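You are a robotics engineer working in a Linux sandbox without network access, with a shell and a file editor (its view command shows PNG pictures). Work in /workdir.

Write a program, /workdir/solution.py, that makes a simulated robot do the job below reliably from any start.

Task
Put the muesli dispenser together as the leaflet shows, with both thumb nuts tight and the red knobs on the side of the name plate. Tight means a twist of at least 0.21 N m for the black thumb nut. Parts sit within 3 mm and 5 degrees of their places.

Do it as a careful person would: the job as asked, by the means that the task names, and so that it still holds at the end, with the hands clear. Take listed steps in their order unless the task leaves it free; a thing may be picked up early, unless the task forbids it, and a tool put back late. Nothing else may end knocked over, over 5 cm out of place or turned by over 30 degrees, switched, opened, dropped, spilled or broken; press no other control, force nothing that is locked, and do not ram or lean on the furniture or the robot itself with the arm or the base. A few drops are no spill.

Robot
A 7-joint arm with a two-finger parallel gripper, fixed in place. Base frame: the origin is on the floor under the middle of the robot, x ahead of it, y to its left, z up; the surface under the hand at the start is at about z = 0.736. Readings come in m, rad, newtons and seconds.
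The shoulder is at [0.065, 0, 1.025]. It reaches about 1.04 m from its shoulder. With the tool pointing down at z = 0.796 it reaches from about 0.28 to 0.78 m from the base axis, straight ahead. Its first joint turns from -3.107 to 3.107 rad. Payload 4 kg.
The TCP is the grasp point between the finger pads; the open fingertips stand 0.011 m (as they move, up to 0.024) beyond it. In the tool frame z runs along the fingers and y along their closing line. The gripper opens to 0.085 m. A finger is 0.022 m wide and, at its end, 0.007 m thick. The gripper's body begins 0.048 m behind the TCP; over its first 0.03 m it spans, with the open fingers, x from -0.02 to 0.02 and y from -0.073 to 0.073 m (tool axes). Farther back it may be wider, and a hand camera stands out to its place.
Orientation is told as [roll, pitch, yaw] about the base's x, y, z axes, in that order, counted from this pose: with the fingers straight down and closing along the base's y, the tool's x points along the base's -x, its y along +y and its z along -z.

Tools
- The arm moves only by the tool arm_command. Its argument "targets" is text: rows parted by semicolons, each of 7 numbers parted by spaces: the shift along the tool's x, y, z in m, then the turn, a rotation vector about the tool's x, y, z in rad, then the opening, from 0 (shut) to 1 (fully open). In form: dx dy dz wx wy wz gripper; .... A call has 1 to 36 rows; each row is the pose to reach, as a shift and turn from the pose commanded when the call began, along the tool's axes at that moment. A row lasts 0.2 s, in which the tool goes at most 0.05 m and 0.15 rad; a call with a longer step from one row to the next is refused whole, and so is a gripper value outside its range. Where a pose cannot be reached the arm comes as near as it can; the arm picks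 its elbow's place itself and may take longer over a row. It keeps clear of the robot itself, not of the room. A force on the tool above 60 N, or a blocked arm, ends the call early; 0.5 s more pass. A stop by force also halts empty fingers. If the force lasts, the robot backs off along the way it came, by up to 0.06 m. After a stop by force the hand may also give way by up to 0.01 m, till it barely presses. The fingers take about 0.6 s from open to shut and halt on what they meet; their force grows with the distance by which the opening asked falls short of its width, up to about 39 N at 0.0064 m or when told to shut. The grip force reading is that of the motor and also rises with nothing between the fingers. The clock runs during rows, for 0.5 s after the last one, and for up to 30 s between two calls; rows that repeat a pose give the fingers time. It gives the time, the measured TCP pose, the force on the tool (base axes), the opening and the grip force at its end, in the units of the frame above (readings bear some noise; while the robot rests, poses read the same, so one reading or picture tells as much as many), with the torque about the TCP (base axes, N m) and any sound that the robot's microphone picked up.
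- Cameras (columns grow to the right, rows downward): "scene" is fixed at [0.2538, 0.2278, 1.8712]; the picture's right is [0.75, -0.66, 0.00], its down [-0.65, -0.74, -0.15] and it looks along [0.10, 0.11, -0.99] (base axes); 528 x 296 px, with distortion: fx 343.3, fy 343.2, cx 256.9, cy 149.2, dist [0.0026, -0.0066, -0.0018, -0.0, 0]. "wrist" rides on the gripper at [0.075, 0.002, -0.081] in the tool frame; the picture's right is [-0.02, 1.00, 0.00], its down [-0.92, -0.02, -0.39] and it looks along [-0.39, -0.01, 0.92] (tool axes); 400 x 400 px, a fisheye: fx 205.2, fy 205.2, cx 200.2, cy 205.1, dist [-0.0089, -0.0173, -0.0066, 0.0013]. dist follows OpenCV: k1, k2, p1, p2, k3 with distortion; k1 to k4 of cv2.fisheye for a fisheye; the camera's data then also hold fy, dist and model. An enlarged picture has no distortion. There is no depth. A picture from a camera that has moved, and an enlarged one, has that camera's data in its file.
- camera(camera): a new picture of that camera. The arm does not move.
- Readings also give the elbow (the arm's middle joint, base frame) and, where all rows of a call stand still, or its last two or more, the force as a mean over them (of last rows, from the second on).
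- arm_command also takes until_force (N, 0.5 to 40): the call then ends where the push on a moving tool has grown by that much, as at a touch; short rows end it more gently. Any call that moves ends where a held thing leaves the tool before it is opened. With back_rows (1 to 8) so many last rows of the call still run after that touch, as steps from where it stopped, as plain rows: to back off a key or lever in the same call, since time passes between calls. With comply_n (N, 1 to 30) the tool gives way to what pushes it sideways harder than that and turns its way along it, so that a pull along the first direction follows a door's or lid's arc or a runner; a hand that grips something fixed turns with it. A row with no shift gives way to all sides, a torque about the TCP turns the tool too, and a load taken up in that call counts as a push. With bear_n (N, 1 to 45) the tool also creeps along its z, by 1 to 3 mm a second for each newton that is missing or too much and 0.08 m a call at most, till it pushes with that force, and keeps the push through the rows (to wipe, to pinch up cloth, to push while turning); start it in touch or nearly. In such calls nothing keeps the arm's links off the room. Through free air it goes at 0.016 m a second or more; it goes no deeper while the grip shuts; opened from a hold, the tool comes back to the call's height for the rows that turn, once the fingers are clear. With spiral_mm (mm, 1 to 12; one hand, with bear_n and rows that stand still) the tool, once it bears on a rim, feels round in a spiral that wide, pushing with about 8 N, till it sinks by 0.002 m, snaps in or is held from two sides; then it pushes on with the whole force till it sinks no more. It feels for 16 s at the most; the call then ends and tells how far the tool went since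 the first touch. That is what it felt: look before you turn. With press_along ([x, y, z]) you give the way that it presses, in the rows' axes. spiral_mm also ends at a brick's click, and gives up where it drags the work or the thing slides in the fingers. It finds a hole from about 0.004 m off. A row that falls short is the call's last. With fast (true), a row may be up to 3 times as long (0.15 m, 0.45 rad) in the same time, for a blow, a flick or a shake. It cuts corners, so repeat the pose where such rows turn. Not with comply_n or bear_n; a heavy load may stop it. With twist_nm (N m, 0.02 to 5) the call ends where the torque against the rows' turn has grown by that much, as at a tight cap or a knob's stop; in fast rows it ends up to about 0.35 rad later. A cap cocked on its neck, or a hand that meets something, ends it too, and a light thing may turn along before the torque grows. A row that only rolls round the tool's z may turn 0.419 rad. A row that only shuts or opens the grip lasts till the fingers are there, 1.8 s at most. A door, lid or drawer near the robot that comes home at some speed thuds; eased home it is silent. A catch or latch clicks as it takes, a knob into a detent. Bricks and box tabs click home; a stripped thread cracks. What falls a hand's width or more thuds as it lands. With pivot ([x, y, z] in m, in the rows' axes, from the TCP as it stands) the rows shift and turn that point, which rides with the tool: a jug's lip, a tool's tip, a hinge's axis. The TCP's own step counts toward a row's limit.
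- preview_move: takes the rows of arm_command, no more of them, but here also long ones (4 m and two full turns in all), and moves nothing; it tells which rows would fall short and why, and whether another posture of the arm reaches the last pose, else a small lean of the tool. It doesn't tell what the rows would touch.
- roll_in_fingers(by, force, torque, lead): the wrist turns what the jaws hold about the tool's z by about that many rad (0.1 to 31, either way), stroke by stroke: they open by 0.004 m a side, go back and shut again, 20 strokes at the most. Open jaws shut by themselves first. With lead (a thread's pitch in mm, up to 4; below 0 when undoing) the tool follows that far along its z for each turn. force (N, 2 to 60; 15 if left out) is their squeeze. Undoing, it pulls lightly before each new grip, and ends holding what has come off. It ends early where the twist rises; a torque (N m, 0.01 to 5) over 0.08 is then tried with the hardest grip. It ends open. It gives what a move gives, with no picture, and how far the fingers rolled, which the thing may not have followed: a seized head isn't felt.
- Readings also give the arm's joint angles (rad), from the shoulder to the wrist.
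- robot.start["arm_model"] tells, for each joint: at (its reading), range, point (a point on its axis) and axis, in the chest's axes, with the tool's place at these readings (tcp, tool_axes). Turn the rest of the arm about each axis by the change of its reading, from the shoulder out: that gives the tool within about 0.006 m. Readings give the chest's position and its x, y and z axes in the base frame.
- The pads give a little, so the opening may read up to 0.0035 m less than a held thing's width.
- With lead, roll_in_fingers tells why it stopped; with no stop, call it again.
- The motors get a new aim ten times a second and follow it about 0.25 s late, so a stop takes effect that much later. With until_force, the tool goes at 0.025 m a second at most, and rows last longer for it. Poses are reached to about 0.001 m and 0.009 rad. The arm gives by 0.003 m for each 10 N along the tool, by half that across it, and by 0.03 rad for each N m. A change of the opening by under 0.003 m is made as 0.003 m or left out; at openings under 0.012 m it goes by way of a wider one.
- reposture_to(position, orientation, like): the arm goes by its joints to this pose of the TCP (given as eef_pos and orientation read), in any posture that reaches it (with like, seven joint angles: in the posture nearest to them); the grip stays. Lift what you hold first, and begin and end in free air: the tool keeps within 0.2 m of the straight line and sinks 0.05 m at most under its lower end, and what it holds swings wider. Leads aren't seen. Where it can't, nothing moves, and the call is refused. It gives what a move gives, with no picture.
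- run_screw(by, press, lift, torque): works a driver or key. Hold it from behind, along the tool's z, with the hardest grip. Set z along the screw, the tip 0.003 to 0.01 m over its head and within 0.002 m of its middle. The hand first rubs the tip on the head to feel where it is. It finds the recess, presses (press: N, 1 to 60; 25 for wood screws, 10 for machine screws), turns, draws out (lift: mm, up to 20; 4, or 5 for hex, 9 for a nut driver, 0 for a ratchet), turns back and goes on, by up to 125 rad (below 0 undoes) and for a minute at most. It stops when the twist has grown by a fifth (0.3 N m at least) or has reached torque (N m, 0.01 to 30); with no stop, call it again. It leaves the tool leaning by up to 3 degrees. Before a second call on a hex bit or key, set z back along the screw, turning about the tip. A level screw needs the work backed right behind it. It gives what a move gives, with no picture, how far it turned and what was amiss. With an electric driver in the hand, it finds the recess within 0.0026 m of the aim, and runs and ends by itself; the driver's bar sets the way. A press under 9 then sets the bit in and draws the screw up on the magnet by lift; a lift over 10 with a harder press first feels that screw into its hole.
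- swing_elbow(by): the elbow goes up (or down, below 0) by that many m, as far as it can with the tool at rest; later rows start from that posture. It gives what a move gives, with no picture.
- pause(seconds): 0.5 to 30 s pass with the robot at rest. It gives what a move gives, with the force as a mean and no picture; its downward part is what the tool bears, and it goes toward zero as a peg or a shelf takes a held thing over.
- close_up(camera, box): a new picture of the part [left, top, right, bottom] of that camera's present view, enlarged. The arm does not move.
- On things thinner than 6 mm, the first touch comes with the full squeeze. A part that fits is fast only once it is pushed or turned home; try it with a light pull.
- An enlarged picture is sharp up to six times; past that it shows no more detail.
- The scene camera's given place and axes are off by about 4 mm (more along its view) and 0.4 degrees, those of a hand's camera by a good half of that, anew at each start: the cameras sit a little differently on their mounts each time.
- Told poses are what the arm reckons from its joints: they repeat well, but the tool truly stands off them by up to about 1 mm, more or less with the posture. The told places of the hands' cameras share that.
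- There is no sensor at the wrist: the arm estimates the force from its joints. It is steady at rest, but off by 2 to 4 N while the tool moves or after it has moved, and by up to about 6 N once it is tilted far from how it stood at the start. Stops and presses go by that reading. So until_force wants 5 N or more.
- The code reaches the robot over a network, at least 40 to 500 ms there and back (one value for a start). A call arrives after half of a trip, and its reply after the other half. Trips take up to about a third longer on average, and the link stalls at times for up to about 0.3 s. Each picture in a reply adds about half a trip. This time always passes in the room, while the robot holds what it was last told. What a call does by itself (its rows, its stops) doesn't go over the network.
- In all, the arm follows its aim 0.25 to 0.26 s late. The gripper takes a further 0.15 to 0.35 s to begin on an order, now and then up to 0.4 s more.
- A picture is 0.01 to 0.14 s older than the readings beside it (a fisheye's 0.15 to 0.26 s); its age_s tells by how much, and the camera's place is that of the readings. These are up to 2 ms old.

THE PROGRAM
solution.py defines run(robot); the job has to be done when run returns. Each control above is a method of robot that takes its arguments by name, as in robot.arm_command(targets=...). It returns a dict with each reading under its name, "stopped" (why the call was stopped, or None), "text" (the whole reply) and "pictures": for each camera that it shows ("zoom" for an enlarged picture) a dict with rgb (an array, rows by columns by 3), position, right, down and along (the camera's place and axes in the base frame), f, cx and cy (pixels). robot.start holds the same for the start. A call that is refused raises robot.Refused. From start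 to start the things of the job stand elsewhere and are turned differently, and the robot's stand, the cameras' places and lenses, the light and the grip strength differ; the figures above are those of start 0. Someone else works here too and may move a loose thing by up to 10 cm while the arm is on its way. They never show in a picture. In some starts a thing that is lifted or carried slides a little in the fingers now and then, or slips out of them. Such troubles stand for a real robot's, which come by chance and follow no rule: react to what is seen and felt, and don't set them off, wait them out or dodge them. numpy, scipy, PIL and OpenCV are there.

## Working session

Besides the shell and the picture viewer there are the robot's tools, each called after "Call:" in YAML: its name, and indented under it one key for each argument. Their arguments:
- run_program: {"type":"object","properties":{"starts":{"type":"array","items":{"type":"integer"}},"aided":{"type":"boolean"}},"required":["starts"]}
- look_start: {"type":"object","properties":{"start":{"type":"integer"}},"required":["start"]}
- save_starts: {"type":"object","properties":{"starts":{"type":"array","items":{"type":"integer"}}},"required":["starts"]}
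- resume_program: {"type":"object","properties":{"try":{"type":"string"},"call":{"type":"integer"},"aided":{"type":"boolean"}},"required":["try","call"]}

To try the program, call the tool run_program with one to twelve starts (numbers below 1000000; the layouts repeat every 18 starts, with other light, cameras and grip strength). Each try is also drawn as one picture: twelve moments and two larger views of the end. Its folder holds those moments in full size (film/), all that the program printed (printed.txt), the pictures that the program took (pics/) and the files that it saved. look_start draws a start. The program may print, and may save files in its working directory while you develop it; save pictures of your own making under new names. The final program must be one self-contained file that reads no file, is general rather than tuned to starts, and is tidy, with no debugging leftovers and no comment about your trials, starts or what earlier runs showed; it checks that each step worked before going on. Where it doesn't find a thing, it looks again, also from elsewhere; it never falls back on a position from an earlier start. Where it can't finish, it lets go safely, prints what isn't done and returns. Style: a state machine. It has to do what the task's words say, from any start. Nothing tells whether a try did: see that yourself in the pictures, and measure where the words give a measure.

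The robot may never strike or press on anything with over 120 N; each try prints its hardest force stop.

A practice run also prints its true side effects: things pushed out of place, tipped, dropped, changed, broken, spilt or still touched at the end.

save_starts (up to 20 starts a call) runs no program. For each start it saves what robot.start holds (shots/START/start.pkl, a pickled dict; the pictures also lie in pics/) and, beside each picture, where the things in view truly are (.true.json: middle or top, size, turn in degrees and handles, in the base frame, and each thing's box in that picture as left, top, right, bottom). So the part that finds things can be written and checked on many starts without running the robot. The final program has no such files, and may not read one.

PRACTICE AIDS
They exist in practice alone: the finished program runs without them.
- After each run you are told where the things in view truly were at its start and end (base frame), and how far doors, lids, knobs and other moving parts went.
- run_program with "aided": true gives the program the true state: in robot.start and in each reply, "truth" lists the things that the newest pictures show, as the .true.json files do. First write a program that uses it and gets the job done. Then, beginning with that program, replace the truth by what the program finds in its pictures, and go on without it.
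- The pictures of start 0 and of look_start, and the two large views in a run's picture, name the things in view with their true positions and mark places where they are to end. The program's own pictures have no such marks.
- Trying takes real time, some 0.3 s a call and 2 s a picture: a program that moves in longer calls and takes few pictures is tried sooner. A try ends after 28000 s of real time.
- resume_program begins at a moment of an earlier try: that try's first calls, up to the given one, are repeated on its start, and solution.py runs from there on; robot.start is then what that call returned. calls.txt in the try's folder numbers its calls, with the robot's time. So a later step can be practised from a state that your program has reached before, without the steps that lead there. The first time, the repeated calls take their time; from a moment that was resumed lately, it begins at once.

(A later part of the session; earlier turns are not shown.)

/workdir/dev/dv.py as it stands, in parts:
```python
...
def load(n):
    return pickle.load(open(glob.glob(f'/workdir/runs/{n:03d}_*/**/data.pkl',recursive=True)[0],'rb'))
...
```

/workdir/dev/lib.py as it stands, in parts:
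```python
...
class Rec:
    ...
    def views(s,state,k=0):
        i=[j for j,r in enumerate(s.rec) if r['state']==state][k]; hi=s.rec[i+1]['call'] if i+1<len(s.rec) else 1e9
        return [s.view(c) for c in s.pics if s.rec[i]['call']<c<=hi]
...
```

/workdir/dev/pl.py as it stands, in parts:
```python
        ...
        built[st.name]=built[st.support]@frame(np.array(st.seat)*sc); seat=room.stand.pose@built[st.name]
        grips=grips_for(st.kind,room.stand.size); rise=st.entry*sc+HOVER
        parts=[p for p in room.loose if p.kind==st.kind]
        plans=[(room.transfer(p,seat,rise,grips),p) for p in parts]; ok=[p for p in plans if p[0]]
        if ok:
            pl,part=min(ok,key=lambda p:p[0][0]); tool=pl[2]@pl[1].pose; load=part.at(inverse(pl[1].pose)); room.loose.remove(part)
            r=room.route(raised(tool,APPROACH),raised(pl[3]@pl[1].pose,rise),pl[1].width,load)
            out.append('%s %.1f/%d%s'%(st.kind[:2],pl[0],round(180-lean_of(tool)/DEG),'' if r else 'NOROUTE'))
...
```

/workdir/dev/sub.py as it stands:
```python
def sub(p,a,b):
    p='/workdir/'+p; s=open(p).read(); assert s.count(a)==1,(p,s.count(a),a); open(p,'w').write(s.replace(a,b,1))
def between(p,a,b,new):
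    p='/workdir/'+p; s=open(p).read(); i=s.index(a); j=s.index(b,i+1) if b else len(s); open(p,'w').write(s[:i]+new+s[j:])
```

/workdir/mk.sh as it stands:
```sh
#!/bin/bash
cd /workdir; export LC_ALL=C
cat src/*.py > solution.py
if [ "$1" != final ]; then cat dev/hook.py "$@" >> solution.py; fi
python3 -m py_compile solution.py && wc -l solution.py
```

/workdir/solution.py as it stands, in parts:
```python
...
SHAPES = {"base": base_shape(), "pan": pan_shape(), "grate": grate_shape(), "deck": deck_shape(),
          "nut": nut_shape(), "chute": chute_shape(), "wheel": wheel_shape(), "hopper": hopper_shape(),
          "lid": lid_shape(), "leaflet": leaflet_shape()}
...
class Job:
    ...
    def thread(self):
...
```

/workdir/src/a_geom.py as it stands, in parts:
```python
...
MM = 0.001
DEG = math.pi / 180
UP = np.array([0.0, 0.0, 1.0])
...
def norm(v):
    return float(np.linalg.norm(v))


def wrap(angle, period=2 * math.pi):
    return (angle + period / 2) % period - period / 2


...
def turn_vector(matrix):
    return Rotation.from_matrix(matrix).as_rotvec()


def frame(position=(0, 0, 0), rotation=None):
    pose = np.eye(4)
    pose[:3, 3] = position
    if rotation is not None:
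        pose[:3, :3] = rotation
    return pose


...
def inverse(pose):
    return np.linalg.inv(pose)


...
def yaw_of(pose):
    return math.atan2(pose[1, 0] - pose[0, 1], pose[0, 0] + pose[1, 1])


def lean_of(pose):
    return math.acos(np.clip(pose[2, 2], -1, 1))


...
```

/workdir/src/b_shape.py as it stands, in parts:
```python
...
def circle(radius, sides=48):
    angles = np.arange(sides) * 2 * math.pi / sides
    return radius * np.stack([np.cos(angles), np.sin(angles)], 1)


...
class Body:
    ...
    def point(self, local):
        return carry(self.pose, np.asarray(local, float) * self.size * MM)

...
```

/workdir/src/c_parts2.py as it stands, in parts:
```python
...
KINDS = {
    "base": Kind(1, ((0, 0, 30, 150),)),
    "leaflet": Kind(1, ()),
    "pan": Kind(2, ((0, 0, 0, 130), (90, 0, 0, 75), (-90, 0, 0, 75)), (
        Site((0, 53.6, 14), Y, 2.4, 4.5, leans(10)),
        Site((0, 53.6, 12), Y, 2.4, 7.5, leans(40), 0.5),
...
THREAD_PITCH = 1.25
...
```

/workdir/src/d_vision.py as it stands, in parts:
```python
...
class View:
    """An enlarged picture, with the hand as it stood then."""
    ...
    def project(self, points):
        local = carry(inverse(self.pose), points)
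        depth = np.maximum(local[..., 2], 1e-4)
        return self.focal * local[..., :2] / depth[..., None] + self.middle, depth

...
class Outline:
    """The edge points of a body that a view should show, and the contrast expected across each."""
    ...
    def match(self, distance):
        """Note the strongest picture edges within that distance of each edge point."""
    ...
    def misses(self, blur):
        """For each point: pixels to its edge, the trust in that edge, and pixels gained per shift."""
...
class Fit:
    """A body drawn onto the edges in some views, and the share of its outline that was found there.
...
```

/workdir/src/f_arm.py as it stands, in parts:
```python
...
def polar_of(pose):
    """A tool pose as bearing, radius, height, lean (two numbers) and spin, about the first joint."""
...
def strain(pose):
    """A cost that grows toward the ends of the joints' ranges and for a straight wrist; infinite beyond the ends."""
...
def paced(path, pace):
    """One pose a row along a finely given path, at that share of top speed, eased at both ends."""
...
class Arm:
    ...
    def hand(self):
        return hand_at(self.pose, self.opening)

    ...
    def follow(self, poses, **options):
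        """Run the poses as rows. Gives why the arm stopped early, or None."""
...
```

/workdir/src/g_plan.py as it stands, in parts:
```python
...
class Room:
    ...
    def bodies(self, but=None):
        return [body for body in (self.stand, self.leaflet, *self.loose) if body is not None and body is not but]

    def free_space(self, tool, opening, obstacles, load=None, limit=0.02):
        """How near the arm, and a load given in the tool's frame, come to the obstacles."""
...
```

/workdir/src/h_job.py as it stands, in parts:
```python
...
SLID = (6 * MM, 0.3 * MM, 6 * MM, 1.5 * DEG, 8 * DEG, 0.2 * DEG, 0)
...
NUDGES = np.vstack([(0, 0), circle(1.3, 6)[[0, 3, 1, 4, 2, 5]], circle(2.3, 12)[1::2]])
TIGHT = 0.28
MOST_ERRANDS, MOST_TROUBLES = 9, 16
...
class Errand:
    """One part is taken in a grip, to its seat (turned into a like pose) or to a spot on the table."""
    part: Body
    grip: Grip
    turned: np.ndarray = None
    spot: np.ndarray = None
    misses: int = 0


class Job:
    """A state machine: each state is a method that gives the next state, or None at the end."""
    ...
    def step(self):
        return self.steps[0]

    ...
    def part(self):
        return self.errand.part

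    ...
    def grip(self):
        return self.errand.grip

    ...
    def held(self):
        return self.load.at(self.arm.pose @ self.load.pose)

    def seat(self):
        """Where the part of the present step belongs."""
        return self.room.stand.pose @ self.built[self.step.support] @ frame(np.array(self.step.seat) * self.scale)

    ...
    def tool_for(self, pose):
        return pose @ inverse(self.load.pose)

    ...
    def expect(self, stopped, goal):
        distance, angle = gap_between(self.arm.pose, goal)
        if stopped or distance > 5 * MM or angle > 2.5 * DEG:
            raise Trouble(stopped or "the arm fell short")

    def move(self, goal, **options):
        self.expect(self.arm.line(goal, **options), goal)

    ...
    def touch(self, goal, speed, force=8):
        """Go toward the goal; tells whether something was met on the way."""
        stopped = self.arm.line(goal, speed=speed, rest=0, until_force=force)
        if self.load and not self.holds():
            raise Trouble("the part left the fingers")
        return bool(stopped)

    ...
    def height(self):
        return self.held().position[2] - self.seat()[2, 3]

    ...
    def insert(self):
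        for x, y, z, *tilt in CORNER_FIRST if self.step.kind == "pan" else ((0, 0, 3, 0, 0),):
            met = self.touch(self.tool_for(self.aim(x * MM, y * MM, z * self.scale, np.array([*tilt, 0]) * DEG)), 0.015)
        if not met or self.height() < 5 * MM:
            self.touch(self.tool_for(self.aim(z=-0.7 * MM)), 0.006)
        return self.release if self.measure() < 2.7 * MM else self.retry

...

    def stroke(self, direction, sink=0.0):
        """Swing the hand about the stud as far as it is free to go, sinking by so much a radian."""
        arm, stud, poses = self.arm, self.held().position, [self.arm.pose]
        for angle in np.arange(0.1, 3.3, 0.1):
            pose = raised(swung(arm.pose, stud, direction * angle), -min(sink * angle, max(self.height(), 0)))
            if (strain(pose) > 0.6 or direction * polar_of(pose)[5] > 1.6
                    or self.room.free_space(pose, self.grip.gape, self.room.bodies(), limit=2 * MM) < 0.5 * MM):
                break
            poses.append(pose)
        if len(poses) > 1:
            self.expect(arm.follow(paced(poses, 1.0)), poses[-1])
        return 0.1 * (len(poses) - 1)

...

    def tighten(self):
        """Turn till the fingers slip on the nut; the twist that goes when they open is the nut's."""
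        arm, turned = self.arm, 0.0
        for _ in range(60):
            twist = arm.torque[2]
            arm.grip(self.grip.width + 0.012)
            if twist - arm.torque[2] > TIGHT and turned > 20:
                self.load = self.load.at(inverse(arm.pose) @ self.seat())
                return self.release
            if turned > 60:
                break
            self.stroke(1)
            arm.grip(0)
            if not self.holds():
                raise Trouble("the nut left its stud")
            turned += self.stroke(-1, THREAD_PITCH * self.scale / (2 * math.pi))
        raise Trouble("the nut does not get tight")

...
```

```bash
cd /workdir; python - <<'E'
import sys; sys.path.insert(0,'dev')
from sub import *
between('src/h_job.py','    def stroke(self','    def tighten(self','''    def stroke(self, direction):
        """Swing the hand about the stud as far as it is free to go; clockwise, it sinks with the thread."""
        errand, aims = self.errand, []
        lead = THREAD_PITCH * self.scale / (2 * math.pi) if direction == CLOCKWISE else 0
        for angle in np.arange(0, 3.3, 0.1):
            aim = self.aim(z=max(errand.height - lead * angle, 0), tilt=UP * direction * angle)
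            tool = self.tool_for(aim)
            if aims and (strain(tool) > 0.6 or direction * polar_of(tool)[5] > 1.6
                         or self.room.free_space(tool, self.grip.gape, self.room.bodies(), limit=2 * MM) < 0):
                break
            aims.append(aim)
        tools = [self.tool_for(aim) for aim in aims]
        self.expect(self.arm.follow(paced([self.arm.pose] + tools, 1.0)), tools[-1])
        reached = inverse(self.seat()) @ aims[-1]
        errand.turned, errand.height = frame(rotation=reached[:3, :3]), reached[2, 3]
        return 0.1 * (len(aims) - 1)

    def start_thread(self):
        """Press the nut on the stud, turn it, and try with a light pull whether the thread has taken."""
        errand, turned = self.errand, self.errand.turned
        self.touch(self.tool_for(self.aim(z=self.entry - 8 * MM)), 0.005, force=6)
        errand.height = self.height()
        self.stroke(CLOCKWISE)
        self.move(self.tool_for(self.aim(z=errand.height + 1 * MM)), speed=0.005)
        if not self.touch(self.tool_for(self.aim(z=errand.height + 6 * MM)), 0.004, force=6):
            errand.turned = turned
            return self.retry
        self.move(self.tool_for(self.aim(z=errand.height + 0.5 * MM)), speed=0.005)
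        return self.tighten

''')
sub('src/h_job.py','self.stroke(1)','self.stroke(-CLOCKWISE)')
sub('src/h_job.py','turned += self.stroke(-1, THREAD_PITCH * self.scale / (2 * math.pi))','turned += self.stroke(CLOCKWISE)')
sub('src/h_job.py','TIGHT = 0.28','CLOCKWISE, TIGHT = -1, 0.28')
sub('src/h_job.py','    misses: int = 0\n','    misses: int = 0\n    height: float = 0.0\n')
E
cat > dev/hook.py <<'E'

# ================= development hooks (not part of the final program)
import pickle, time, traceback
np.set_printoptions(suppress=True, precision=1, linewidth=200)
_log = open('log.txt', 'w')
_S = dict(calls=0, truth={}, n=0, job=None, state='', rec=[], pics={}, known={}, inhand=None)
MOST_CALLS = 900
class _Stop(BaseException): pass
def L(*a): print(*a, file=_log); _log.flush()
def _watch(truth):
    job = _S['job']
    for t in truth:
        k = t['name'].split()[-1]; c = np.array(t['centre']); _S['truth'].setdefault(k, []).append((_S['calls'], t))
        known = _S['known'].setdefault(k, [])
        if job and job.load and job.load.kind == k and norm(job.held().centre - c) < 0.25 and all(norm(c - o) > 0.004 for o in known): continue
        if all(norm(c - o) > 0.004 for o in known):
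            if job and job.grips and _S['state'] not in ('release', 'check', 'set_down'): L('## NEWPLACE', k, c * 1e3, 'yaw', t['yaw'], 'tilt', t['tilt'], 'call', _S['calls'])
            known.append(c)
class _R:
    def __init__(s, r): s.r = r; s.Refused = r.Refused; s.start = r.start
    def __getattr__(s, k):
        f = getattr(s.r, k)
        def g(**kw):
            _S['calls'] += 1
            if _S['calls'] > MOST_CALLS: raise _Stop()
            try: r = f(**kw)
            except s.r.Refused as e:
                L('   REFUSED', k, e); raise
            _watch(r.get('truth') or [])
            if 'eef_pos' in r:
                opts = {a: b for a, b in kw.items() if a not in ('targets', 'like', 'position', 'orientation')}
                extra = {a: b for a, b in r.items() if not a.startswith('stopped') and a not in ('time', 'eef_pos', 'orientation', 'wrist_force', 'mean force', 'torque', 'gripper_width', 'gripper_force', 'joint angles', 'elbow', 'stopped', 'text', 'pictures', 'truth', "joints allow a turn about the tool's z of", 'chest position', 'chest axes')}
                q = r['joint angles']
                L('   c%d t%.0f %s' % (_S['calls'], r['time'], k[:4]), *opts.values(), np.array(r['eef_pos']) * 1e3, 'F', np.array(r['wrist_force']).round(), 'Tz %.2f' % r['torque'][2], 'w%.1f g%.0f' % (r['gripper_width'] * 1e3, r['gripper_force']), 'q3567', np.array([q[2], q[4], q[5], q[6]]), 'STOP ' + str(r['stopped'])[8:60] if r['stopped'] else '', 'EXTRA ' + str(extra)[:200] if extra else '')
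            return r
        return g
def _overlay(v, b, others):
    im = np.ascontiguousarray(v.image[:, :, ::-1].astype('u1'))
    ol = Outline(v, b, others)
    if len(ol):
        ol.match(0.001); P, g, t, sp, _ = ol.misses(0.0004)
        for u, tt in zip(v.project(P)[0], t): cv2.circle(im, tuple(int(x) for x in u * 8), 6, (0, 200, 0) if tt > 0.12 else (255, 0, 255), -1, cv2.LINE_AA, 3)
    return im
def _true(b):
    c = [(n, t) for n, t in _S['truth'].get(b.kind, [])[-12:] if n >= _S['calls'] - 3]
    if not c: return ''
    mid = b.point(SHAPES[b.kind].centre)
    t = min(c[::-1], key=lambda e: norm(mid - e[1]['centre']) > 0.02)[1]
    return 'true %s tilt %s/%.1f yaw %.1f' % (((mid - t['centre']) * 1e3).round(1), t['tilt'], lean_of(b.pose) / DEG, wrap(yaw_of(b.pose) / DEG - t['yaw'], 360 / KINDS[b.kind].copies))
_view_init = View.__init__
def _vi(s, picture, lens, hand):
    _view_init(s, picture, lens, hand); s.call = _S['calls']
    if lens.name != 'above':
        _S['pics'][s.call] = dict({k: v for k, v in picture.items() if k != 'rgb'}, png=cv2.imencode('.png', picture['rgb'])[1], tool=hand.pose, width=_S['job'].arm.opening, cam=lens.name, truth=[t for v in _S['truth'].values() for n, t in v[-6:] if n >= _S['calls'] - 3])
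View.__init__ = _vi
_fit_init = Fit.__init__
def _fi(s, body, views, others, *a, **k):
    _fit_init(s, body, views, others, *a, **k)
    if _S['state'] in QUIET or not views or (a[1] == SLID and not np.allclose(a[0], _S['job'].arm.pose @ _S['job'].grip.pinch)): return
    d = inverse(body.pose) @ s.body.pose
    L('  fit%d %s %.2f/%d moved' % (_S['n'], body.kind, s.share, s.count), d[:3, 3] * 1e3, turn_vector(d[:3, :3]) / DEG, _true(s.body), 'slid' if a[1] == SLID else '')
    cv2.imwrite('f%03d.jpg' % _S['n'], np.hstack([_overlay(v, s.body, others) for v in views[-3:] if v.lens.name == 'wrist']), [1, 88]); _S['n'] += 1
Fit.__init__ = _fi
QUIET = ('find_base', 'find_parts', 'calibrate', 'review')
_measure = Job.measure
def _me(s):
    g = s.gripped; h = _measure(s); off = inverse(s.aim()) @ s.held().pose
    L('  OFF', off[:3, 3] * 1e3, turn_vector(off[:3, :3]) / DEG, 'SLID' if s.gripped is not g else ''); return h
Job.measure = _me
def _b(b): return b and (b.kind, b.pose, b.size)
def _enter(s, state):
    _S['job'] = s; _S['state'] = state.__name__; r = s.room
    L('== %s [%s] call %d cpu %.0f' % (state.__name__, s.steps[0].name if s.steps else '', _S['calls'], time.process_time()))
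    _S['rec'].append(dict(state=state.__name__, call=_S['calls'], left=len(s.steps), table=r.table, stand=_b(r.stand), leaflet=_b(r.leaflet), loose=[_b(b) for b in r.loose], load=_b(s.load), gripped=s.gripped, pinch=s.errand and s.grip.pinch, built=dict(s.built), error=s.arm.lenses['wrist'].error, mount=s.arm.mount, focus=s.focus, top=r.known_top))
    if state.__name__ == 'approach': L('  grip', s.part.kind, 'cost %.2f w %.1f' % (s.grip.cost, s.grip.width * 1e3), 'polar %s' % (polar_of(s.part.pose @ s.grip.pose) / (DEG, MM, MM, DEG, DEG, DEG)).round(), 'ASIDE' if s.errand.spot is not None else '')
    name = s.steps and s.step.name; seat = s.steps and s.grips and inverse(r.stand.pose) @ s.seat(); part = s.errand and s.part
    try: return state()
    except Exception as e:
        L('!! TROUBLE', state.__name__, name, e); raise
    finally:
        if state.__name__ == 'check':
            off = inverse(r.stand.pose @ seat) @ part.pose; L('  CHECK', name, off[:3, 3] * 1e3, turn_vector(off[:3, :3]) / DEG)
Job.enter = _enter
_run = run
def run(robot):
    t0 = time.time(); _watch(robot.start.get('truth') or [])
    try: _run(_R(robot))
    except (Exception, _Stop): L(traceback.format_exc()); print(traceback.format_exc()[-300:])
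    L('END real %.0f' % (time.time() - t0))
    pickle.dump(dict(rec=_S['rec'], pics=_S['pics'], truth=_S['truth']), open('rec.pkl', 'wb'))
E
./mk.sh; sed -i 's/rise=st.entry\*sc+HOVER/rise=st.entry*sc+4*MM/' dev/pl.py; sed -i 's/plans=\[(room.transfer(p,seat,rise,grips),p) for p in parts\]; ok=\[p for p in plans if p\[0\]\]/ok=next(filter(None,([q for q in [(room.transfer(p,seat@frame(rotation=turn(Y*a*DEG)),rise,grips),p) for p in parts] if q[0]] for a in (WHEEL_TURNS if st.kind=="wheel" else (0,)))),[])/; s/raised(pl\[3\]@pl\[1\].pose,rise)/within_reach(raised(pl[3]@pl[1].pose,rise+HOVER))/' dev/pl.py; cd dev; (python pl.py 0 1 2 3 4 5 6 7 8 > ../tmp/a.txt &  python pl.py 9 10 11 12 13 14 15 16 17 > ../tmp/b.txt; wait); cat ../tmp/a.txt ../tmp/b.txt
```

```text
1943 solution.py
0 L pa 0.6/0 gr 2.7/45 de 0.1/0 nu 0.5/0 nu 1.2/35 ch 0.0/0 ch 0.1/0 wh 0.3/0 WH NO(18,9) ho 0.0/0 ho 0.5/30 li 0.1/0 li 0.1/0 t17
1 L pa 0.5/0 gr 1.3/45 de 1.0/0 nu 0.4/0 nu 0.8/20 ch 0.1/0 CH NO(10,8) wh 0.3/10 wh 0.6/10 ho 0.0/0 ho 0.5/30 li 0.1/0 li 0.5/20 t16
2 L pa 0.6/0 gr 2.3/45 de 0.2/0 nu 0.4/0 nu 0.7/15 ch 0.0/0 ch 0.1/0 wh 0.3/10 WH NO(16,7) ho 0.0/0 ho 0.0/0 li 0.1/0 li 0.1/0 t21
3 L pa 0.6/0 gr 1.8/45 de 0.0/0 nu 0.5/0 nu 0.4/0 ch 0.0/0 ch 0.0/0 wh 0.3/10 wh 0.4/0 ho 0.4/20 ho 0.4/20 li 0.3/10 li 0.7/35 t14
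4   pa 0.7/0 gr 2.1/45 de 0.2/10 nu 0.4/0 nu 0.5/5 ch 0.0/0 ch 0.1/0 wh 0.3/10 wh 0.3/10 ho 0.0/0 ho 0.5/30 li 0.1/0 li 0.1/0 t18
5 L pa 0.6/0 gr 1.4/45 de 0.2/10 nu 0.4/0 nu 0.5/0 ch 0.0/0 ch 0.0/0 wh 0.3/10 wh 0.7/10 ho 0.0/0 ho 0.2/10 li 0.1/0 li 0.1/0 t19
6   pa 0.6/0 gr 1.7/45 de 0.2/10 nu 0.4/0 nu 0.4/0 ch 0.0/0 ch 0.4/20 wh 0.3/10 wh 1.6/0 ho 0.0/0 ho 0.5/30 li 0.1/0 li 0.1/0 t20
7 L pa 0.7/0 gr 1.3/40 de 0.2/10 nu 0.4/0 NU NO(0,38) ch 0.1/0 ch 0.2/0 wh 0.7/10 WH NO(19,3) ho 0.0/0 ho 0.4/20 li 0.1/0 li 0.1/0 t20
8 L pa 0.6/0 gr 2.3/45 de 0.2/0 nu 0.4/0 nu 0.6/10 ch 0.0/0 ch 0.0/0 wh 0.4/0 WH NO(17,9) ho 0.0/0 ho 0.7/30 li 0.1/0 li 0.3/10 t19
9 L pa 0.6/0 gr 1.7/45 de 0.2/10 nu 0.4/0 nu 0.8/0 ch 0.0/0 ch 0.0/0 wh 0.2/10 wh 0.2/10 ho 0.2/10 ho 0.3/10 li 0.1/0 li 0.1/0 t18
10   pa 0.6/0 GR NO(33,4) de 0.1/0 nu 0.4/0 nu 0.5/0 ch 0.0/0 ch 0.1/0 wh 0.4/0 WH NO(21,7) ho 0.4/20 ho 0.4/20 li 0.1/0 li 0.2/0 t21
11 L pa 0.8/0 gr 2.0/45 de 0.1/0 nu 0.4/0 nu 0.5/5 ch 0.0/0 ch 0.0/0 wh 0.5/10 WH NO(10,10) ho 0.0/0 ho 1.1/45 li 0.1/0 li 0.2/5 t23
12   pa 0.6/0 gr 2.1/45 de 0.2/10 nu 0.4/0 NU NO(0,38) ch 0.0/0 ch 0.2/0 wh 0.4/0 WH NO(7,7) ho 0.1/0 ho 0.2/10 li 0.1/0 li 0.2/5 t20
13 L pa 0.6/0 gr 1.9/45 de 0.2/10 nu 0.4/0 nu 0.6/10 ch 0.0/0 ch 0.0/0 wh 0.6/10 WH NO(17,9) ho 0.0/0 ho 0.4/20 li 0.1/0 li 0.1/0 t20
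14   pa 0.6/0 gr 2.0/40 de 0.2/0 nu 0.4/0 nu 0.5/5 ch 0.0/0 ch 0.2/10 wh 0.3/10 WH NO(21,8) ho 0.5/20 ho 0.5/30 li 0.1/0 li 0.1/0 t20
15 L pa 0.6/0 gr 1.8/40 de 0.2/0 nu 0.4/0 nu 0.5/0 ch 0.0/0 ch 0.2/10 wh 0.3/10 wh 0.3/10 ho 0.3/10 ho 0.5/20 li 0.1/0 li 0.1/0 t19
16 L pa 0.6/0 gr 1.7/40 de 0.2/10 nu 0.4/0 nu 0.5/0 ch 0.0/0 ch 0.0/0 WH NO(14,7) WH NO(5,5) ho 0.0/0 ho 0.2/10 li 0.1/0 li 0.1/0 t22
17 L pa 0.7/0 gr 1.8/45 de 0.2/10 nu 0.4/0 nu 0.4/0 ch 0.0/0 ch 0.3/0 wh 0.3/10 wh 0.7/10 ho 0.0/0 ho 0.0/0 li 0.1/0 li 0.1/0 t19
```

Call:
run_program:
  starts: [23,18]
  aided: true

```text
start 23: the program ran to its end; ended at 410 s after 316 calls; force stops 0; side effects: md pan was dropped, not set down; picture: runs/014_start23/film.png
truly, at the start (base frame, m): muesli dispenser base middle [0.512, 0.026, 0.809], turned -86.0 degrees; crumb pan middle [0.276, 0.331, 0.747], turned 105.0 degrees; wire grate middle [0.412, -0.406, 0.754], turned 95.0 degrees; dispenser deck middle [0.359, -0.002, 0.743], turned -79.0 degrees; portion chute middle [0.544, 0.361, 0.781], turned 154.0 degrees; paddle wheel middle [0.4, 0.402, 0.756], turned 168.0 degrees; muesli hopper middle [0.678, 0.42, 0.803], turned -132.0 degrees; muesli hopper lid middle [0.43, 0.265, 0.756], turned -78.0 degrees; portion chute middle [0.658, -0.053, 0.781], turned -176.0 degrees; paddle wheel middle [0.518, -0.382, 0.756], turned 0.0 degrees; muesli hopper middle [0.655, -0.364, 0.803], turned 16.0 degrees; muesli hopper lid middle [0.586, -0.227, 0.756], turned -71.0 degrees; black thumb nut middle [0.6, 0.182, 0.746], turned 9.0 degrees; black thumb nut middle [0.723, -0.223, 0.746], turned -176.0 degrees
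truly, at the end (base frame, m): muesli dispenser base middle [0.512, 0.026, 0.809], turned -86.0 degrees; crumb pan middle [0.38, 0.297, 0.764], turned 49.0 degrees; wire grate middle [0.412, -0.406, 0.754], turned 95.0 degrees; dispenser deck middle [0.359, -0.002, 0.743], turned -79.0 degrees; portion chute middle [0.544, 0.361, 0.781], turned 154.0 degrees; paddle wheel middle [0.376, 0.44, 0.756], turned 102.0 degrees; muesli hopper middle [0.678, 0.42, 0.803], turned -132.0 degrees; muesli hopper lid middle [0.43, 0.265, 0.756], turned -78.0 degrees; portion chute middle [0.658, -0.053, 0.781], turned -176.0 degrees; paddle wheel middle [0.518, -0.382, 0.756], turned 0.0 degrees; muesli hopper middle [0.655, -0.364, 0.803], turned 16.0 degrees; muesli hopper lid middle [0.586, -0.227, 0.756], turned -71.0 degrees; black thumb nut middle [0.6, 0.182, 0.746], turned 9.0 degrees; black thumb nut middle [0.723, -0.223, 0.746], turned -176.0 degrees
bring: stopped in row 19: the held thing left the tool; the commanded pose is now the measured one
find_parts: not in sight: pan
choose: there is no way to take the pan
survey: the arm fell short
survey: the arm fell short
survey: the arm fell short
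survey: the arm fell short
survey: the arm fell short
survey: the arm fell short
survey: the arm fell short
survey: the arm fell short
survey: the arm fell short
survey: the arm fell short
survey: the arm fell short
survey: the arm fell short
survey: the arm fell short
finish: the arm fell short
Not done: pan, grate, deck, left nut, right nut, left chute, right chute, left wheel, right wheel, left hopper, right hopper, left lid, right lid

start 18: the program ran to its end; ended at 305 s after 226 calls; force stops 0; side effects: none; picture: runs/014_start18/film.png
truly, at the start (base frame, m): muesli dispenser base middle [0.434, 0.416, 0.81], turned -33.0 degrees; crumb pan middle [0.097, 0.465, 0.745], turned -49.0 degrees; wire grate middle [0.521, 0.097, 0.752], turned -58.0 degrees; dispenser deck middle [0.334, 0.282, 0.741], turned 160.0 degrees; portion chute middle [0.324, 0.624, 0.781], turned -127.0 degrees; paddle wheel middle [0.055, 0.697, 0.754], turned -166.0 degrees; muesli hopper middle [0.216, 0.683, 0.804], turned -48.0 degrees; muesli hopper lid middle [0.201, 0.55, 0.754], turned -2.0 degrees; portion chute middle [0.683, 0.058, 0.781], turned -175.0 degrees; paddle wheel middle [0.56, 0.211, 0.754], turned -144.0 degrees; muesli hopper middle [0.8, 0.355, 0.804], turned 71.0 degrees; muesli hopper lid middle [0.727, 0.189, 0.754], turned 24.0 degrees; black thumb nut middle [0.155, 0.764, 0.744], turned 10.0 degrees; black thumb nut middle [0.446, 0.047, 0.744], turned -69.0 degrees
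truly, at the end (base frame, m): muesli dispenser base middle [0.434, 0.416, 0.81], turned -33.0 degrees; crumb pan middle [0.435, 0.416, 0.759], turned 147.0 degrees; wire grate middle [0.433, 0.416, 0.77], turned -34.0 degrees; dispenser deck middle [0.427, 0.359, 0.819], turned 171.0 degrees; portion chute middle [0.324, 0.624, 0.781], turned -127.0 degrees; paddle wheel middle [0.055, 0.697, 0.754], turned -166.0 degrees; muesli hopper middle [0.216, 0.683, 0.804], turned -48.0 degrees; muesli hopper lid middle [0.201, 0.55, 0.754], turned -2.0 degrees; portion chute middle [0.683, 0.058, 0.781], turned -175.0 degrees; paddle wheel middle [0.56, 0.211, 0.754], turned -144.0 degrees; muesli hopper middle [0.8, 0.355, 0.804], turned 71.0 degrees; muesli hopper lid middle [0.727, 0.189, 0.754], turned 24.0 degrees; black thumb nut middle [0.155, 0.764, 0.744], turned 10.0 degrees; black thumb nut middle [0.446, 0.047, 0.744], turned -69.0 degrees
lift: stopped in row 6: the held thing left the tool; the commanded pose is now the measured one
bring: stopped in row 12: the held thing left the tool; the commanded pose is now the measured one
choose: there is no way to take the deck
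survey: the arm fell short
survey: the arm fell short
survey: the arm fell short
survey: the arm fell short
survey: the arm fell short
survey: the arm fell short
survey: the arm fell short
survey: the arm fell short
survey: the arm fell short
survey: the arm fell short
survey: the arm fell short
survey: the arm fell short
survey: the arm fell short
finish: the arm fell short
Not done: deck, left nut, right nut, left chute, right chute, left wheel, right wheel, left hopper, right hopper, left lid, right lid
```

```bash
cd /workdir; tail -1 runs/014_start23/log.txt; grep -n -B12 -A4 "left the tool" runs/014_start23/log.txt | cut -c1-170 | head -24; echo; grep -n -B2 "TROUBLE survey" runs/014_start23/log.txt | head -3| cut -c1-330; echo; awk '/== grasp \[pan/,/== look_about \[deck/' runs/014_start18/log.txt | grep -v "^   c.*Tz.*\]  $" | cut -c1-170 | head -120
```

```text
END real 305
33-  fit2 pan 0.46/614 moved [ 0.1  0.2 -0. ] [ 0.  -0.   0.1] true [ 0.  -0.3  0.8] tilt 0/0.0 yaw -0.3 
34-  fit3 pan 0.67/234 moved [0.2 0.7 0.1] [-0.   0.   0.4] true [ 0.8 -0.4  0.9] tilt 0/0.0 yaw 0.2 
35-== grasp [pan] call 51 cpu 21
36-   c52 t86 arm_ [324.8 343.4 802.5] F [1. 1. 0.] Tz 0.02 w20.0 g0 q3567 [-0.7  0.6  0.8  0.3]  
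37-   c53 t89 arm_ 10 [325.2 343.5 772.8] F [ 1.  1. -0.] Tz 0.01 w20.0 g0 q3567 [-0.6  0.7  0.7  0.3]  
38-   c54 t90 arm_ [325.2 343.5 772.8] F [ 1.  1. -0.] Tz -0.02 w2.9 g33 q3567 [-0.6  0.7  0.7  0.3]  
39-== lift [pan] call 54 cpu 21
40-   c55 t92 arm_ [325.2 344.  832.9] F [0. 1. 0.] Tz -0.09 w2.9 g33 q3567 [-0.7  0.6  0.8  0.4]  
41-  fit4 pan 0.73/154 moved [-0.7  0.1  0.6] [-0.2  0.2 -0.5] true [0.2 1.  1.4] tilt 0/0.3 yaw -0.7 
42-  fit5 pan 0.75/157 moved [-0.1  0.4  3. ] [ 2.  -0.3 -0.5] true [0.4 0.5 3.7] tilt 0/2.1 yaw -0.7 slid
43-== bring [pan] call 58 cpu 22
44-## NEWPLACE wheel [376. 440. 756.] yaw 102.0 tilt 0 call 59
45:   c59 t98 arm_ [427.8 201.6 942.5] F [2. 3. 0.] Tz 0.09 w0.0 g30 q3567 [-0.4  0.2  1.  -0.4] STOP in row 19: the held thing left the tool; the command EXTRA {'heard':
46:!! TROUBLE bring pan stopped in row 19: the held thing left the tool; the commanded pose is now the measured one
47-== recover [pan] call 59 cpu 22
48-## NEWPLACE pan [380. 297. 764.] yaw 49.0 tilt 19 call 60
49-   c60 t99 arm_ [427.9 201.7 942.7] F [2. 2. 0.] Tz 0.06 w20.0 g0 q3567 [-0.4  0.2  1.  -0.4]  
50-   c61 t103 arm_ 15 [ 427.8  201.6 1002.9] F [ 2.  1. -0.] Tz -0.04 w20.0 g0 q3567 [-0.4  0.1  1.2 -0.4]  

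99-   c144 t207 arm_ [ 377.9   90.6 1129.6] F [2. 1. 2.] Tz -0.07 w20.0 g0 q3567 [-1.  -0.6  1.5  0.8]  
100-   c146 t210 arm_ [ 283.7  242.7 1128.1] F [0. 2. 1.] Tz 0.04 w20.0 g0 q3567 [-0.7 -0.9  2.   1.3]  EXTRA {'out of reach, approached as far as the arm can': "row 7 (row 7: the arm would meet the robot's body; short by 0.015 m and 0.052 rad)"}
101:!! TROUBLE survey pan the arm fell short

== grasp [pan] call 50 cpu 21
== lift [pan] call 53 cpu 21
   c54 t88 arm_ [ 57.3 429.6 829.5] F [1. 0. 0.] Tz -0.04 w0.0 g31 q3567 [-0.4  0.4  0.7  0.4] STOP in row 6: the held thing left the tool; the commande 
!! TROUBLE lift pan stopped in row 6: the held thing left the tool; the commanded pose is now the measured one
== recover [pan] call 54 cpu 21
## NEWPLACE pan [ 89. 459. 745.] yaw -48.0 tilt 0 call 55
== look_about [pan] call 56 cpu 21
== review [pan] call 62 cpu 21
== find_parts [pan] call 62 cpu 21
== choose [pan] call 62 cpu 22
== approach [pan] call 62 cpu 22
  grip pan cost 0.00 w 2.4 polar [ 91. 423. 770.  -0.   0.  41.] 
   c64 t110 swin 0.3 [ 50.  422.6 919.2] F [ 1.  1. -0.] Tz -0.02 w20.0 g0 q3567 [-0.4  0.2  1.   0.5]  EXTRA {'out of reach, approached as far as the arm can': 'row 1'}
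  fit4 pan 0.49/385 moved [0.  0.3 0.1] [-0.   0.   0.6] true [ 0.2 -0.5 -0.1] tilt 0/0.0 yaw 1.0 
  fit5 pan 0.63/385 moved [0.  0.1 0.1] [-0.   0.1 -0. ] true [ 0.1 -0.6 -0. ] tilt 0/0.1 yaw 1.0 
  fit6 pan 0.46/651 moved [ 0.1 -0.1  0. ] [0. 0. 0.] true [ 0.2 -0.3 -0.1] tilt 0/0.0 yaw 1.1 
  fit7 pan 0.59/267 moved [ 0.2  0.  -0. ] [ 0. -0.  0.] true [ 0.  -0.2 -0.1] tilt 0/0.0 yaw 1.1 
== grasp [pan] call 72 cpu 23
== lift [pan] call 75 cpu 23
  fit8 pan 0.63/179 moved [2.  0.3 1. ] [-0.2  0.   0.5] true [-1.4  0.9  1.8] tilt 0/0.3 yaw 0.2 
  fit9 pan 0.62/182 moved [1.7 0.6 2.3] [1.2 0.  0.5] true [-1.2  0.5  3.1] tilt 0/1.5 yaw 0.2 slid
== bring [pan] call 79 cpu 24
## NEWPLACE pan [433. 418. 799.] yaw 147.0 tilt 1 call 80
== align [pan] call 80 cpu 24
  fit10 pan 0.52/185 moved [-0.   0.5  0.3] [-0.2 -0.6  0.4] true [-0.6  0.5  1.8] tilt 1/0.7 yaw 0.1 
  fit11 pan 0.61/189 moved [ 0.6  0.8 -0.6] [0.2 1.1 0.4] true [0.2 0.2 0.9] tilt 1/1.3 yaw 0.1 slid
  fit12 base 1.00/91 moved [0.3 0.4 0.1] [0. 0. 0.] true [ 0.4 -0.1 -0.1] tilt 0/0.0 yaw -0.0 
  OFF [-3.   0.9 42.7] [ 0.3 -0.7  0.2] 
  fit13 pan 0.48/145 moved [ 0.6  0.2 -1.3] [0.7 1.6 0.1] true [ 0.5 -0.2 -0.3] tilt 1/2.2 yaw -0.2 
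  fit14 pan 0.48/145 moved [ 0.7  0.1 -1.5] [0.6 1.7 0. ] true [ 0.5 -0.3 -0.5] tilt 1/2.2 yaw -0.3 slid
  fit15 base 0.99/126 moved [-0.   0.3  0. ] [0. 0. 0.] true [ 0.5  0.1 -0.1] tilt 0/0.0 yaw 0.0 
  OFF [ 0.7  0.1 16.7] [ 0.9  2.  -0.2] 
  fit16 pan 0.42/144 moved [ 0.4  0.2 -0.7] [ 0.6  0.9 -0. ] true [-0.4  0.1  0.8] tilt 1/0.4 yaw -0.4 
  fit17 pan 0.43/145 moved [ 0.9 -0.  -1.8] [ 0.   1.5 -0. ] true [ 0.1 -0.3 -0.3] tilt 1/0.8 yaw -0.3 slid
  fit18 base 0.98/190 moved [-0.1 -0.1  0.1] [0. 0. 0.] true [ 0.4  0.1 -0.1] tilt 0/0.0 yaw 0.1 
  OFF [-0.6 -0.7 18.7] [-0.2 -0.3 -0.4] 
  fit19 pan 0.36/145 moved [ 0.4  0.2 -0.9] [ 0.6  0.9 -0. ] true [0.  0.1 0.3] tilt 1/0.3 yaw 0.1 
  fit20 pan 0.37/145 moved [ 0.5  0.  -1.3] [ 0.2  0.9 -0. ] true [ 0.1 -0.  -0.2] tilt 1/0.5 yaw 0.1 slid
  fit21 base 0.98/133 moved [ 0.1  0.1 -0.1] [ 0.   0.  -0.1] true [ 0.6  0.1 -0.3] tilt 0/0.0 yaw -0.0 
  OFF [ 0.4  0.1 17.4] [ 0.  -0.3  0.1] 
== insert [pan] call 95 cpu 32
  fit22 pan 0.33/227 moved [ 1.3  0.2 -1.4] [ 0.9  0.8 -0.1] true [ 0.4 -0.3 -1. ] tilt 0/0.5 yaw -0.1 
  fit23 pan 0.50/186 moved [ 2.2 -0.6 -3.1] [-0.6  1.1 -0.3] true [ 1.  -1.3 -2.8] tilt 0/1.3 yaw -0.3 slid
  fit24 base 0.86/267 moved [-0.1 -0.2 -0.4] [0. 0. 0.] true [ 0.4 -0.  -0.6] tilt 0/0.0 yaw 0.0 
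  OFF [0.9 0.1 0.4] [ 0.4  0.3 -0.1] 
== release [pan] call 103 cpu 33
== check [pan] call 105 cpu 33
  fit25 base 0.90/482 moved [-0.1  0.2 -0.1] [ 0.  0. -0.] true [ 0.4  0.2 -0.3] tilt 0/0.0 yaw 0.0 
  fit26 pan 0.48/302 moved [ 1.1 -0.9 -1.4] [-0.2  2.3 -1.6] true [ 1.2 -1.8 -2.4] tilt 0/2.6 yaw -1.8 
  fit27 pan 0.37/304 moved [-0.6 -0.4 -0.2] [ 0.1  0.  -0.6] true [-1.2  0.3 -1.3] tilt 0/0.1 yaw -0.5 
  CHECK pan [-0.6 -0.4 -0.2] [ 0.1  0.  -0.6]
== choose [grate] call 108 cpu 34
== approach [grate] call 108 cpu 34
  grip grate cost 0.79 w 3.0 polar [  2. 497. 774.  23. -39.  30.] 
   c110 t172 swin 0.3 [556.9  12.4 924.1] F [1. 2. 1.] Tz -0.09 w20.0 g0 q3567 [-0.4 -1.6  0.4  2.3]  EXTRA {'out of reach, approached as far as the arm can': 'row 1'}
  fit28 grate 0.77/731 moved [ 1.5  0.5 -0.1] [-0.  -0.  -0.1] true [ 2.7 -2.2 -0.4] tilt 0/0.0 yaw -0.1 
  fit29 grate 0.91/731 moved [-0.  0. -0.] [-0. -0.  0.] true [ 2.7 -2.1 -0.4] tilt 0/0.0 yaw -0.1 
  fit30 grate 0.71/1542 moved [-0.3  0.1  0.1] [-0.  0.  0.] true [ 2.6 -1.8 -0.3] tilt 0/0.0 yaw -0.1 
  fit31 grate 0.82/809 moved [-0.4  0.2 -0.1] [-0. -0.  0.] true [ 2.6 -1.3 -0.3] tilt 0/0.0 yaw -0.1 
== grasp [grate] call 118 cpu 35
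== lift [grate] call 121 cpu 35
  fit32 grate 0.68/860 moved [ 0.1  0.  -0.2] [-0.1 -0.2 -0.1] true [ 0.8  0.4 -0.5] tilt 0/0.4 yaw -0.3 
  fit33 grate 0.65/863 moved [ 0.2  0.5 -2. ] [ 0.1  0.  -0.2] true [ 1.2  0.5 -2.3] tilt 0/0.2 yaw -0.4 slid
== bring [grate] call 125 cpu 36
## NEWPLACE grate [433. 415. 812.] yaw -34.0 tilt 0 call 126
== align [grate] call 126 cpu 36
  fit34 grate 0.64/865 moved [-0.   0.8 -0.1] [-0.2 -0.3  0.2] true [1.8 0.8 0.6] tilt 0/0.2 yaw 0.7 
  fit35 grate 0.67/874 moved [-0.4  2.3 -3.7] [-0.   1.1  1.1] true [ 2.7  2.  -3. ] tilt 0/1.3 yaw 1.6 slid
  fit36 base 0.97/157 moved [0.1 1.  0.1] [ 0.  -0.  -0.2] true [ 1.1  1.  -0. ] tilt 0/0.0 yaw -0.2 
  OFF [ 0.5 -0.2 44.2] [-0.1 -0.1  0.4] 
  fit37 grate 0.72/853 moved [ 0.7 -0.2 -1.6] [-0.1 -0.2 -0. ] true [ 1.1 -0.5 -1.4] tilt 0/0.4 yaw -0.0 
  fit38 grate 0.69/866 moved [-0.1  0.7 -2.9] [-0.8  0.5  0.6] true [ 1.2  0.7 -2.8] tilt 0/0.6 yaw 0.6 slid
  fit39 base 0.80/337 moved [ 0.1 -0.5 -0.3] [-0.  -0.   0.2] true [ 0.8  0.6 -0.4] tilt 0/0.0 yaw -0.0 
  OFF [ 0.  -0.2 16.5] [ 0.4 -0.1 -0.4] 
  fit40 grate 0.64/858 moved [-0.1 -0.1 -0.4] [-0.4 -0.3 -0.1] true [1.  0.3 0.1] tilt 0/0.4 yaw 0.4 
  fit41 grate 0.73/861 moved [-0.   0.4 -2.9] [-0.6  0.4  0.4] true [ 1.5  0.6 -2.4] tilt 0/1.1 yaw 0.9 slid
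  fit42 base 0.87/290 moved [-0.2  0.1 -0. ] [-0. -0.  0.] true [ 0.7  0.7 -0.2] tilt 0/0.0 yaw -0.0 
  OFF [-0.4  0.1 20.9] [-0.4  0.2 -0.1] 
== insert [grate] call 137 cpu 39
  fit43 grate 0.75/850 moved [ 0.9  0.4 -1.4] [ 0.2 -0.3 -0.2] true [ 2.1  0.6 -1. ] tilt 0/0.5 yaw 0.3 
  fit44 base 0.91/409 moved [ 0.4  0.2 -0. ] [-0. -0.  0.] true [ 1.1  0.7 -0.2] tilt 0/0.0 yaw 0.0 
  OFF [0.6 0.3 0.7] [ 0.5 -0.1 -0.2] 
== release [grate] call 142 cpu 39
== check [grate] call 144 cpu 39
  fit45 base 0.81/477 moved [-0.2 -0.4 -0.4] [-0.  -0.  -0.1] true [ 0.7  0.5 -0.5] tilt 0/0.0 yaw -0.1 
  fit46 grate 0.83/823 moved [ 0.9 -0.7  0.2] [-0.5  0.1  0.1] true [ 2.6 -0.4 -0.9] tilt 0/0.1 yaw 0.4 
  fit47 grate 0.82/816 moved [1.1 0.2 0.2] [0.  0.1 0. ] true [ 2.1  0.2 -1.9] tilt 0/0.1 yaw 0.4 
  CHECK grate [1.1 0.2 0.2] [0.  0.1 0. ]
== choose [deck] call 147 cpu 40
== approach [deck] call 147 cpu 40
  grip deck cost 0.00 w 68.1 polar [ 46. 393. 755.   0.   0.  24.] 
  fit48 deck 0.75/389 moved [ 0.5 -0.   0.1] [-0.   0.   0.1] true [ 0.  -0.  -0.3] tilt 0/0.0 yaw 0.1 
  fit49 deck 0.79/389 moved [0.  0.1 0. ] [-0.  0.  0.] true [ 0.  -0.1 -0.3] tilt 0/0.0 yaw 0.1 
  fit50 deck 0.77/781 moved [ 0.2 -0.2  0. ] [-0.  0. -0.] true [-0.1  0.2 -0.3] tilt 0/0.0 yaw 0.1 
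  fit51 deck 0.84/391 moved [ 0.3 -0.2  0. ] [-0.   0.1  0. ] true [-0.4  0.5 -0.2] tilt 0/0.1 yaw 0.2 
== grasp [deck] call 156 cpu 40
== lift [deck] call 159 cpu 40
  fit52 deck 0.84/307 moved [ 0.  -0.2  0.2] [ 0.2  0.3 -0. ] true [ 0.4  0.4 -0.3] tilt 0/0.1 yaw 0.2 
== bring [deck] call 163 cpu 40
   c164 t229 arm_ [434.7 416.7 932.1] F [-1.  1.  0.] Tz -0.08 w0.0 g30 q3567 [ 0.7 -0.5  1.3  0.5] STOP in row 12: the held thing left the tool; the command 
!! TROUBLE bring deck stopped in row 12: the held thing left the tool; the commanded pose is now the measured one
== recover [deck] call 164 cpu 40
## NEWPLACE deck [427. 359. 819.] yaw 171.0 tilt 38 call 165
== look_about [deck] call 166 cpu 40
```

```bash
cd /workdir; grep -h "left the tool" runs/014_start*/log.txt | grep "^   c" | cut -c1-330; ls runs/014_start18/pics | sed -n '1,6p'; ls runs/014_start18/pics | wc -l; sed -n '52,55p;163,165p' runs/014_start18/calls.txt; grep -E "c(5[1-3]|15[7-9]|160) " runs/014_start18/log.txt; ls runs/014_start18/film
```

```text
   c54 t88 arm_ [ 57.3 429.6 829.5] F [1. 0. 0.] Tz -0.04 w0.0 g31 q3567 [-0.4  0.4  0.7  0.4] STOP in row 6: the held thing left the tool; the commande 
   c164 t229 arm_ [434.7 416.7 932.1] F [-1.  1.  0.] Tz -0.08 w0.0 g30 q3567 [ 0.7 -0.5  1.3  0.5] STOP in row 12: the held thing left the tool; the command 
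   c59 t98 arm_ [427.8 201.6 942.5] F [2. 3. 0.] Tz 0.09 w0.0 g30 q3567 [-0.4  0.2  1.  -0.4] STOP in row 19: the held thing left the tool; the command EXTRA {'heard': 'thud'}
000_scene.json
000_scene.png
000_wrist.json
000_wrist.png
002_wrist.json
002_wrist.png
226
52 85.2 s arm_command
53 86.8 s arm_command
54 88.3 s arm_command
55 89.9 s arm_command
163 225.6 s close_up
164 229.1 s arm_command
165 231.1 s arm_command
   c51 t83 arm_ [ 57.5 429.1 799.8] F [ 1. -1.  1.] Tz -0.13 w20.5 g0 q3567 [-0.4  0.4  0.7  0.4]  
   c52 t85 arm_ 10 [ 57.3 428.9 769.8] F [-0.  0.  1.] Tz 0.01 w20.5 g0 q3567 [-0.4  0.4  0.6  0.3]  
   c53 t87 arm_ [ 57.3 428.9 769.9] F [-0.  0.  1.] Tz -0.01 w2.8 g37 q3567 [-0.4  0.4  0.6  0.3]  
   c157 t219 arm_ [334.3 282.7 785. ] F [1. 0. 1.] Tz -0.16 w85.1 g0 q3567 [ 0.5 -0.6  0.6  1. ]  
   c158 t222 arm_ 10 [333.2 282.3 754.5] F [0. 1. 2.] Tz -0.05 w85.1 g0 q3567 [ 0.5 -0.6  0.5  1. ]  
   c159 t223 arm_ [333.5 282.4 755. ] F [ 1. -0.  1.] Tz 0.01 w68.3 g41 q3567 [ 0.5 -0.6  0.5  1. ]  
   c160 t225 arm_ [333.7 282.1 815. ] F [ 0.  1. -2.] Tz -0.07 w68.3 g41 q3567 [ 0.6 -0.5  0.7  0.9]  
00_0s.png
01_13s.png
02_29s.png
03_59s.png
04_87s.png
05_108s.png
06_132s.png
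07_158s.png
08_191s.png
09_223s.png
10_265s.png
11_305s.png
```

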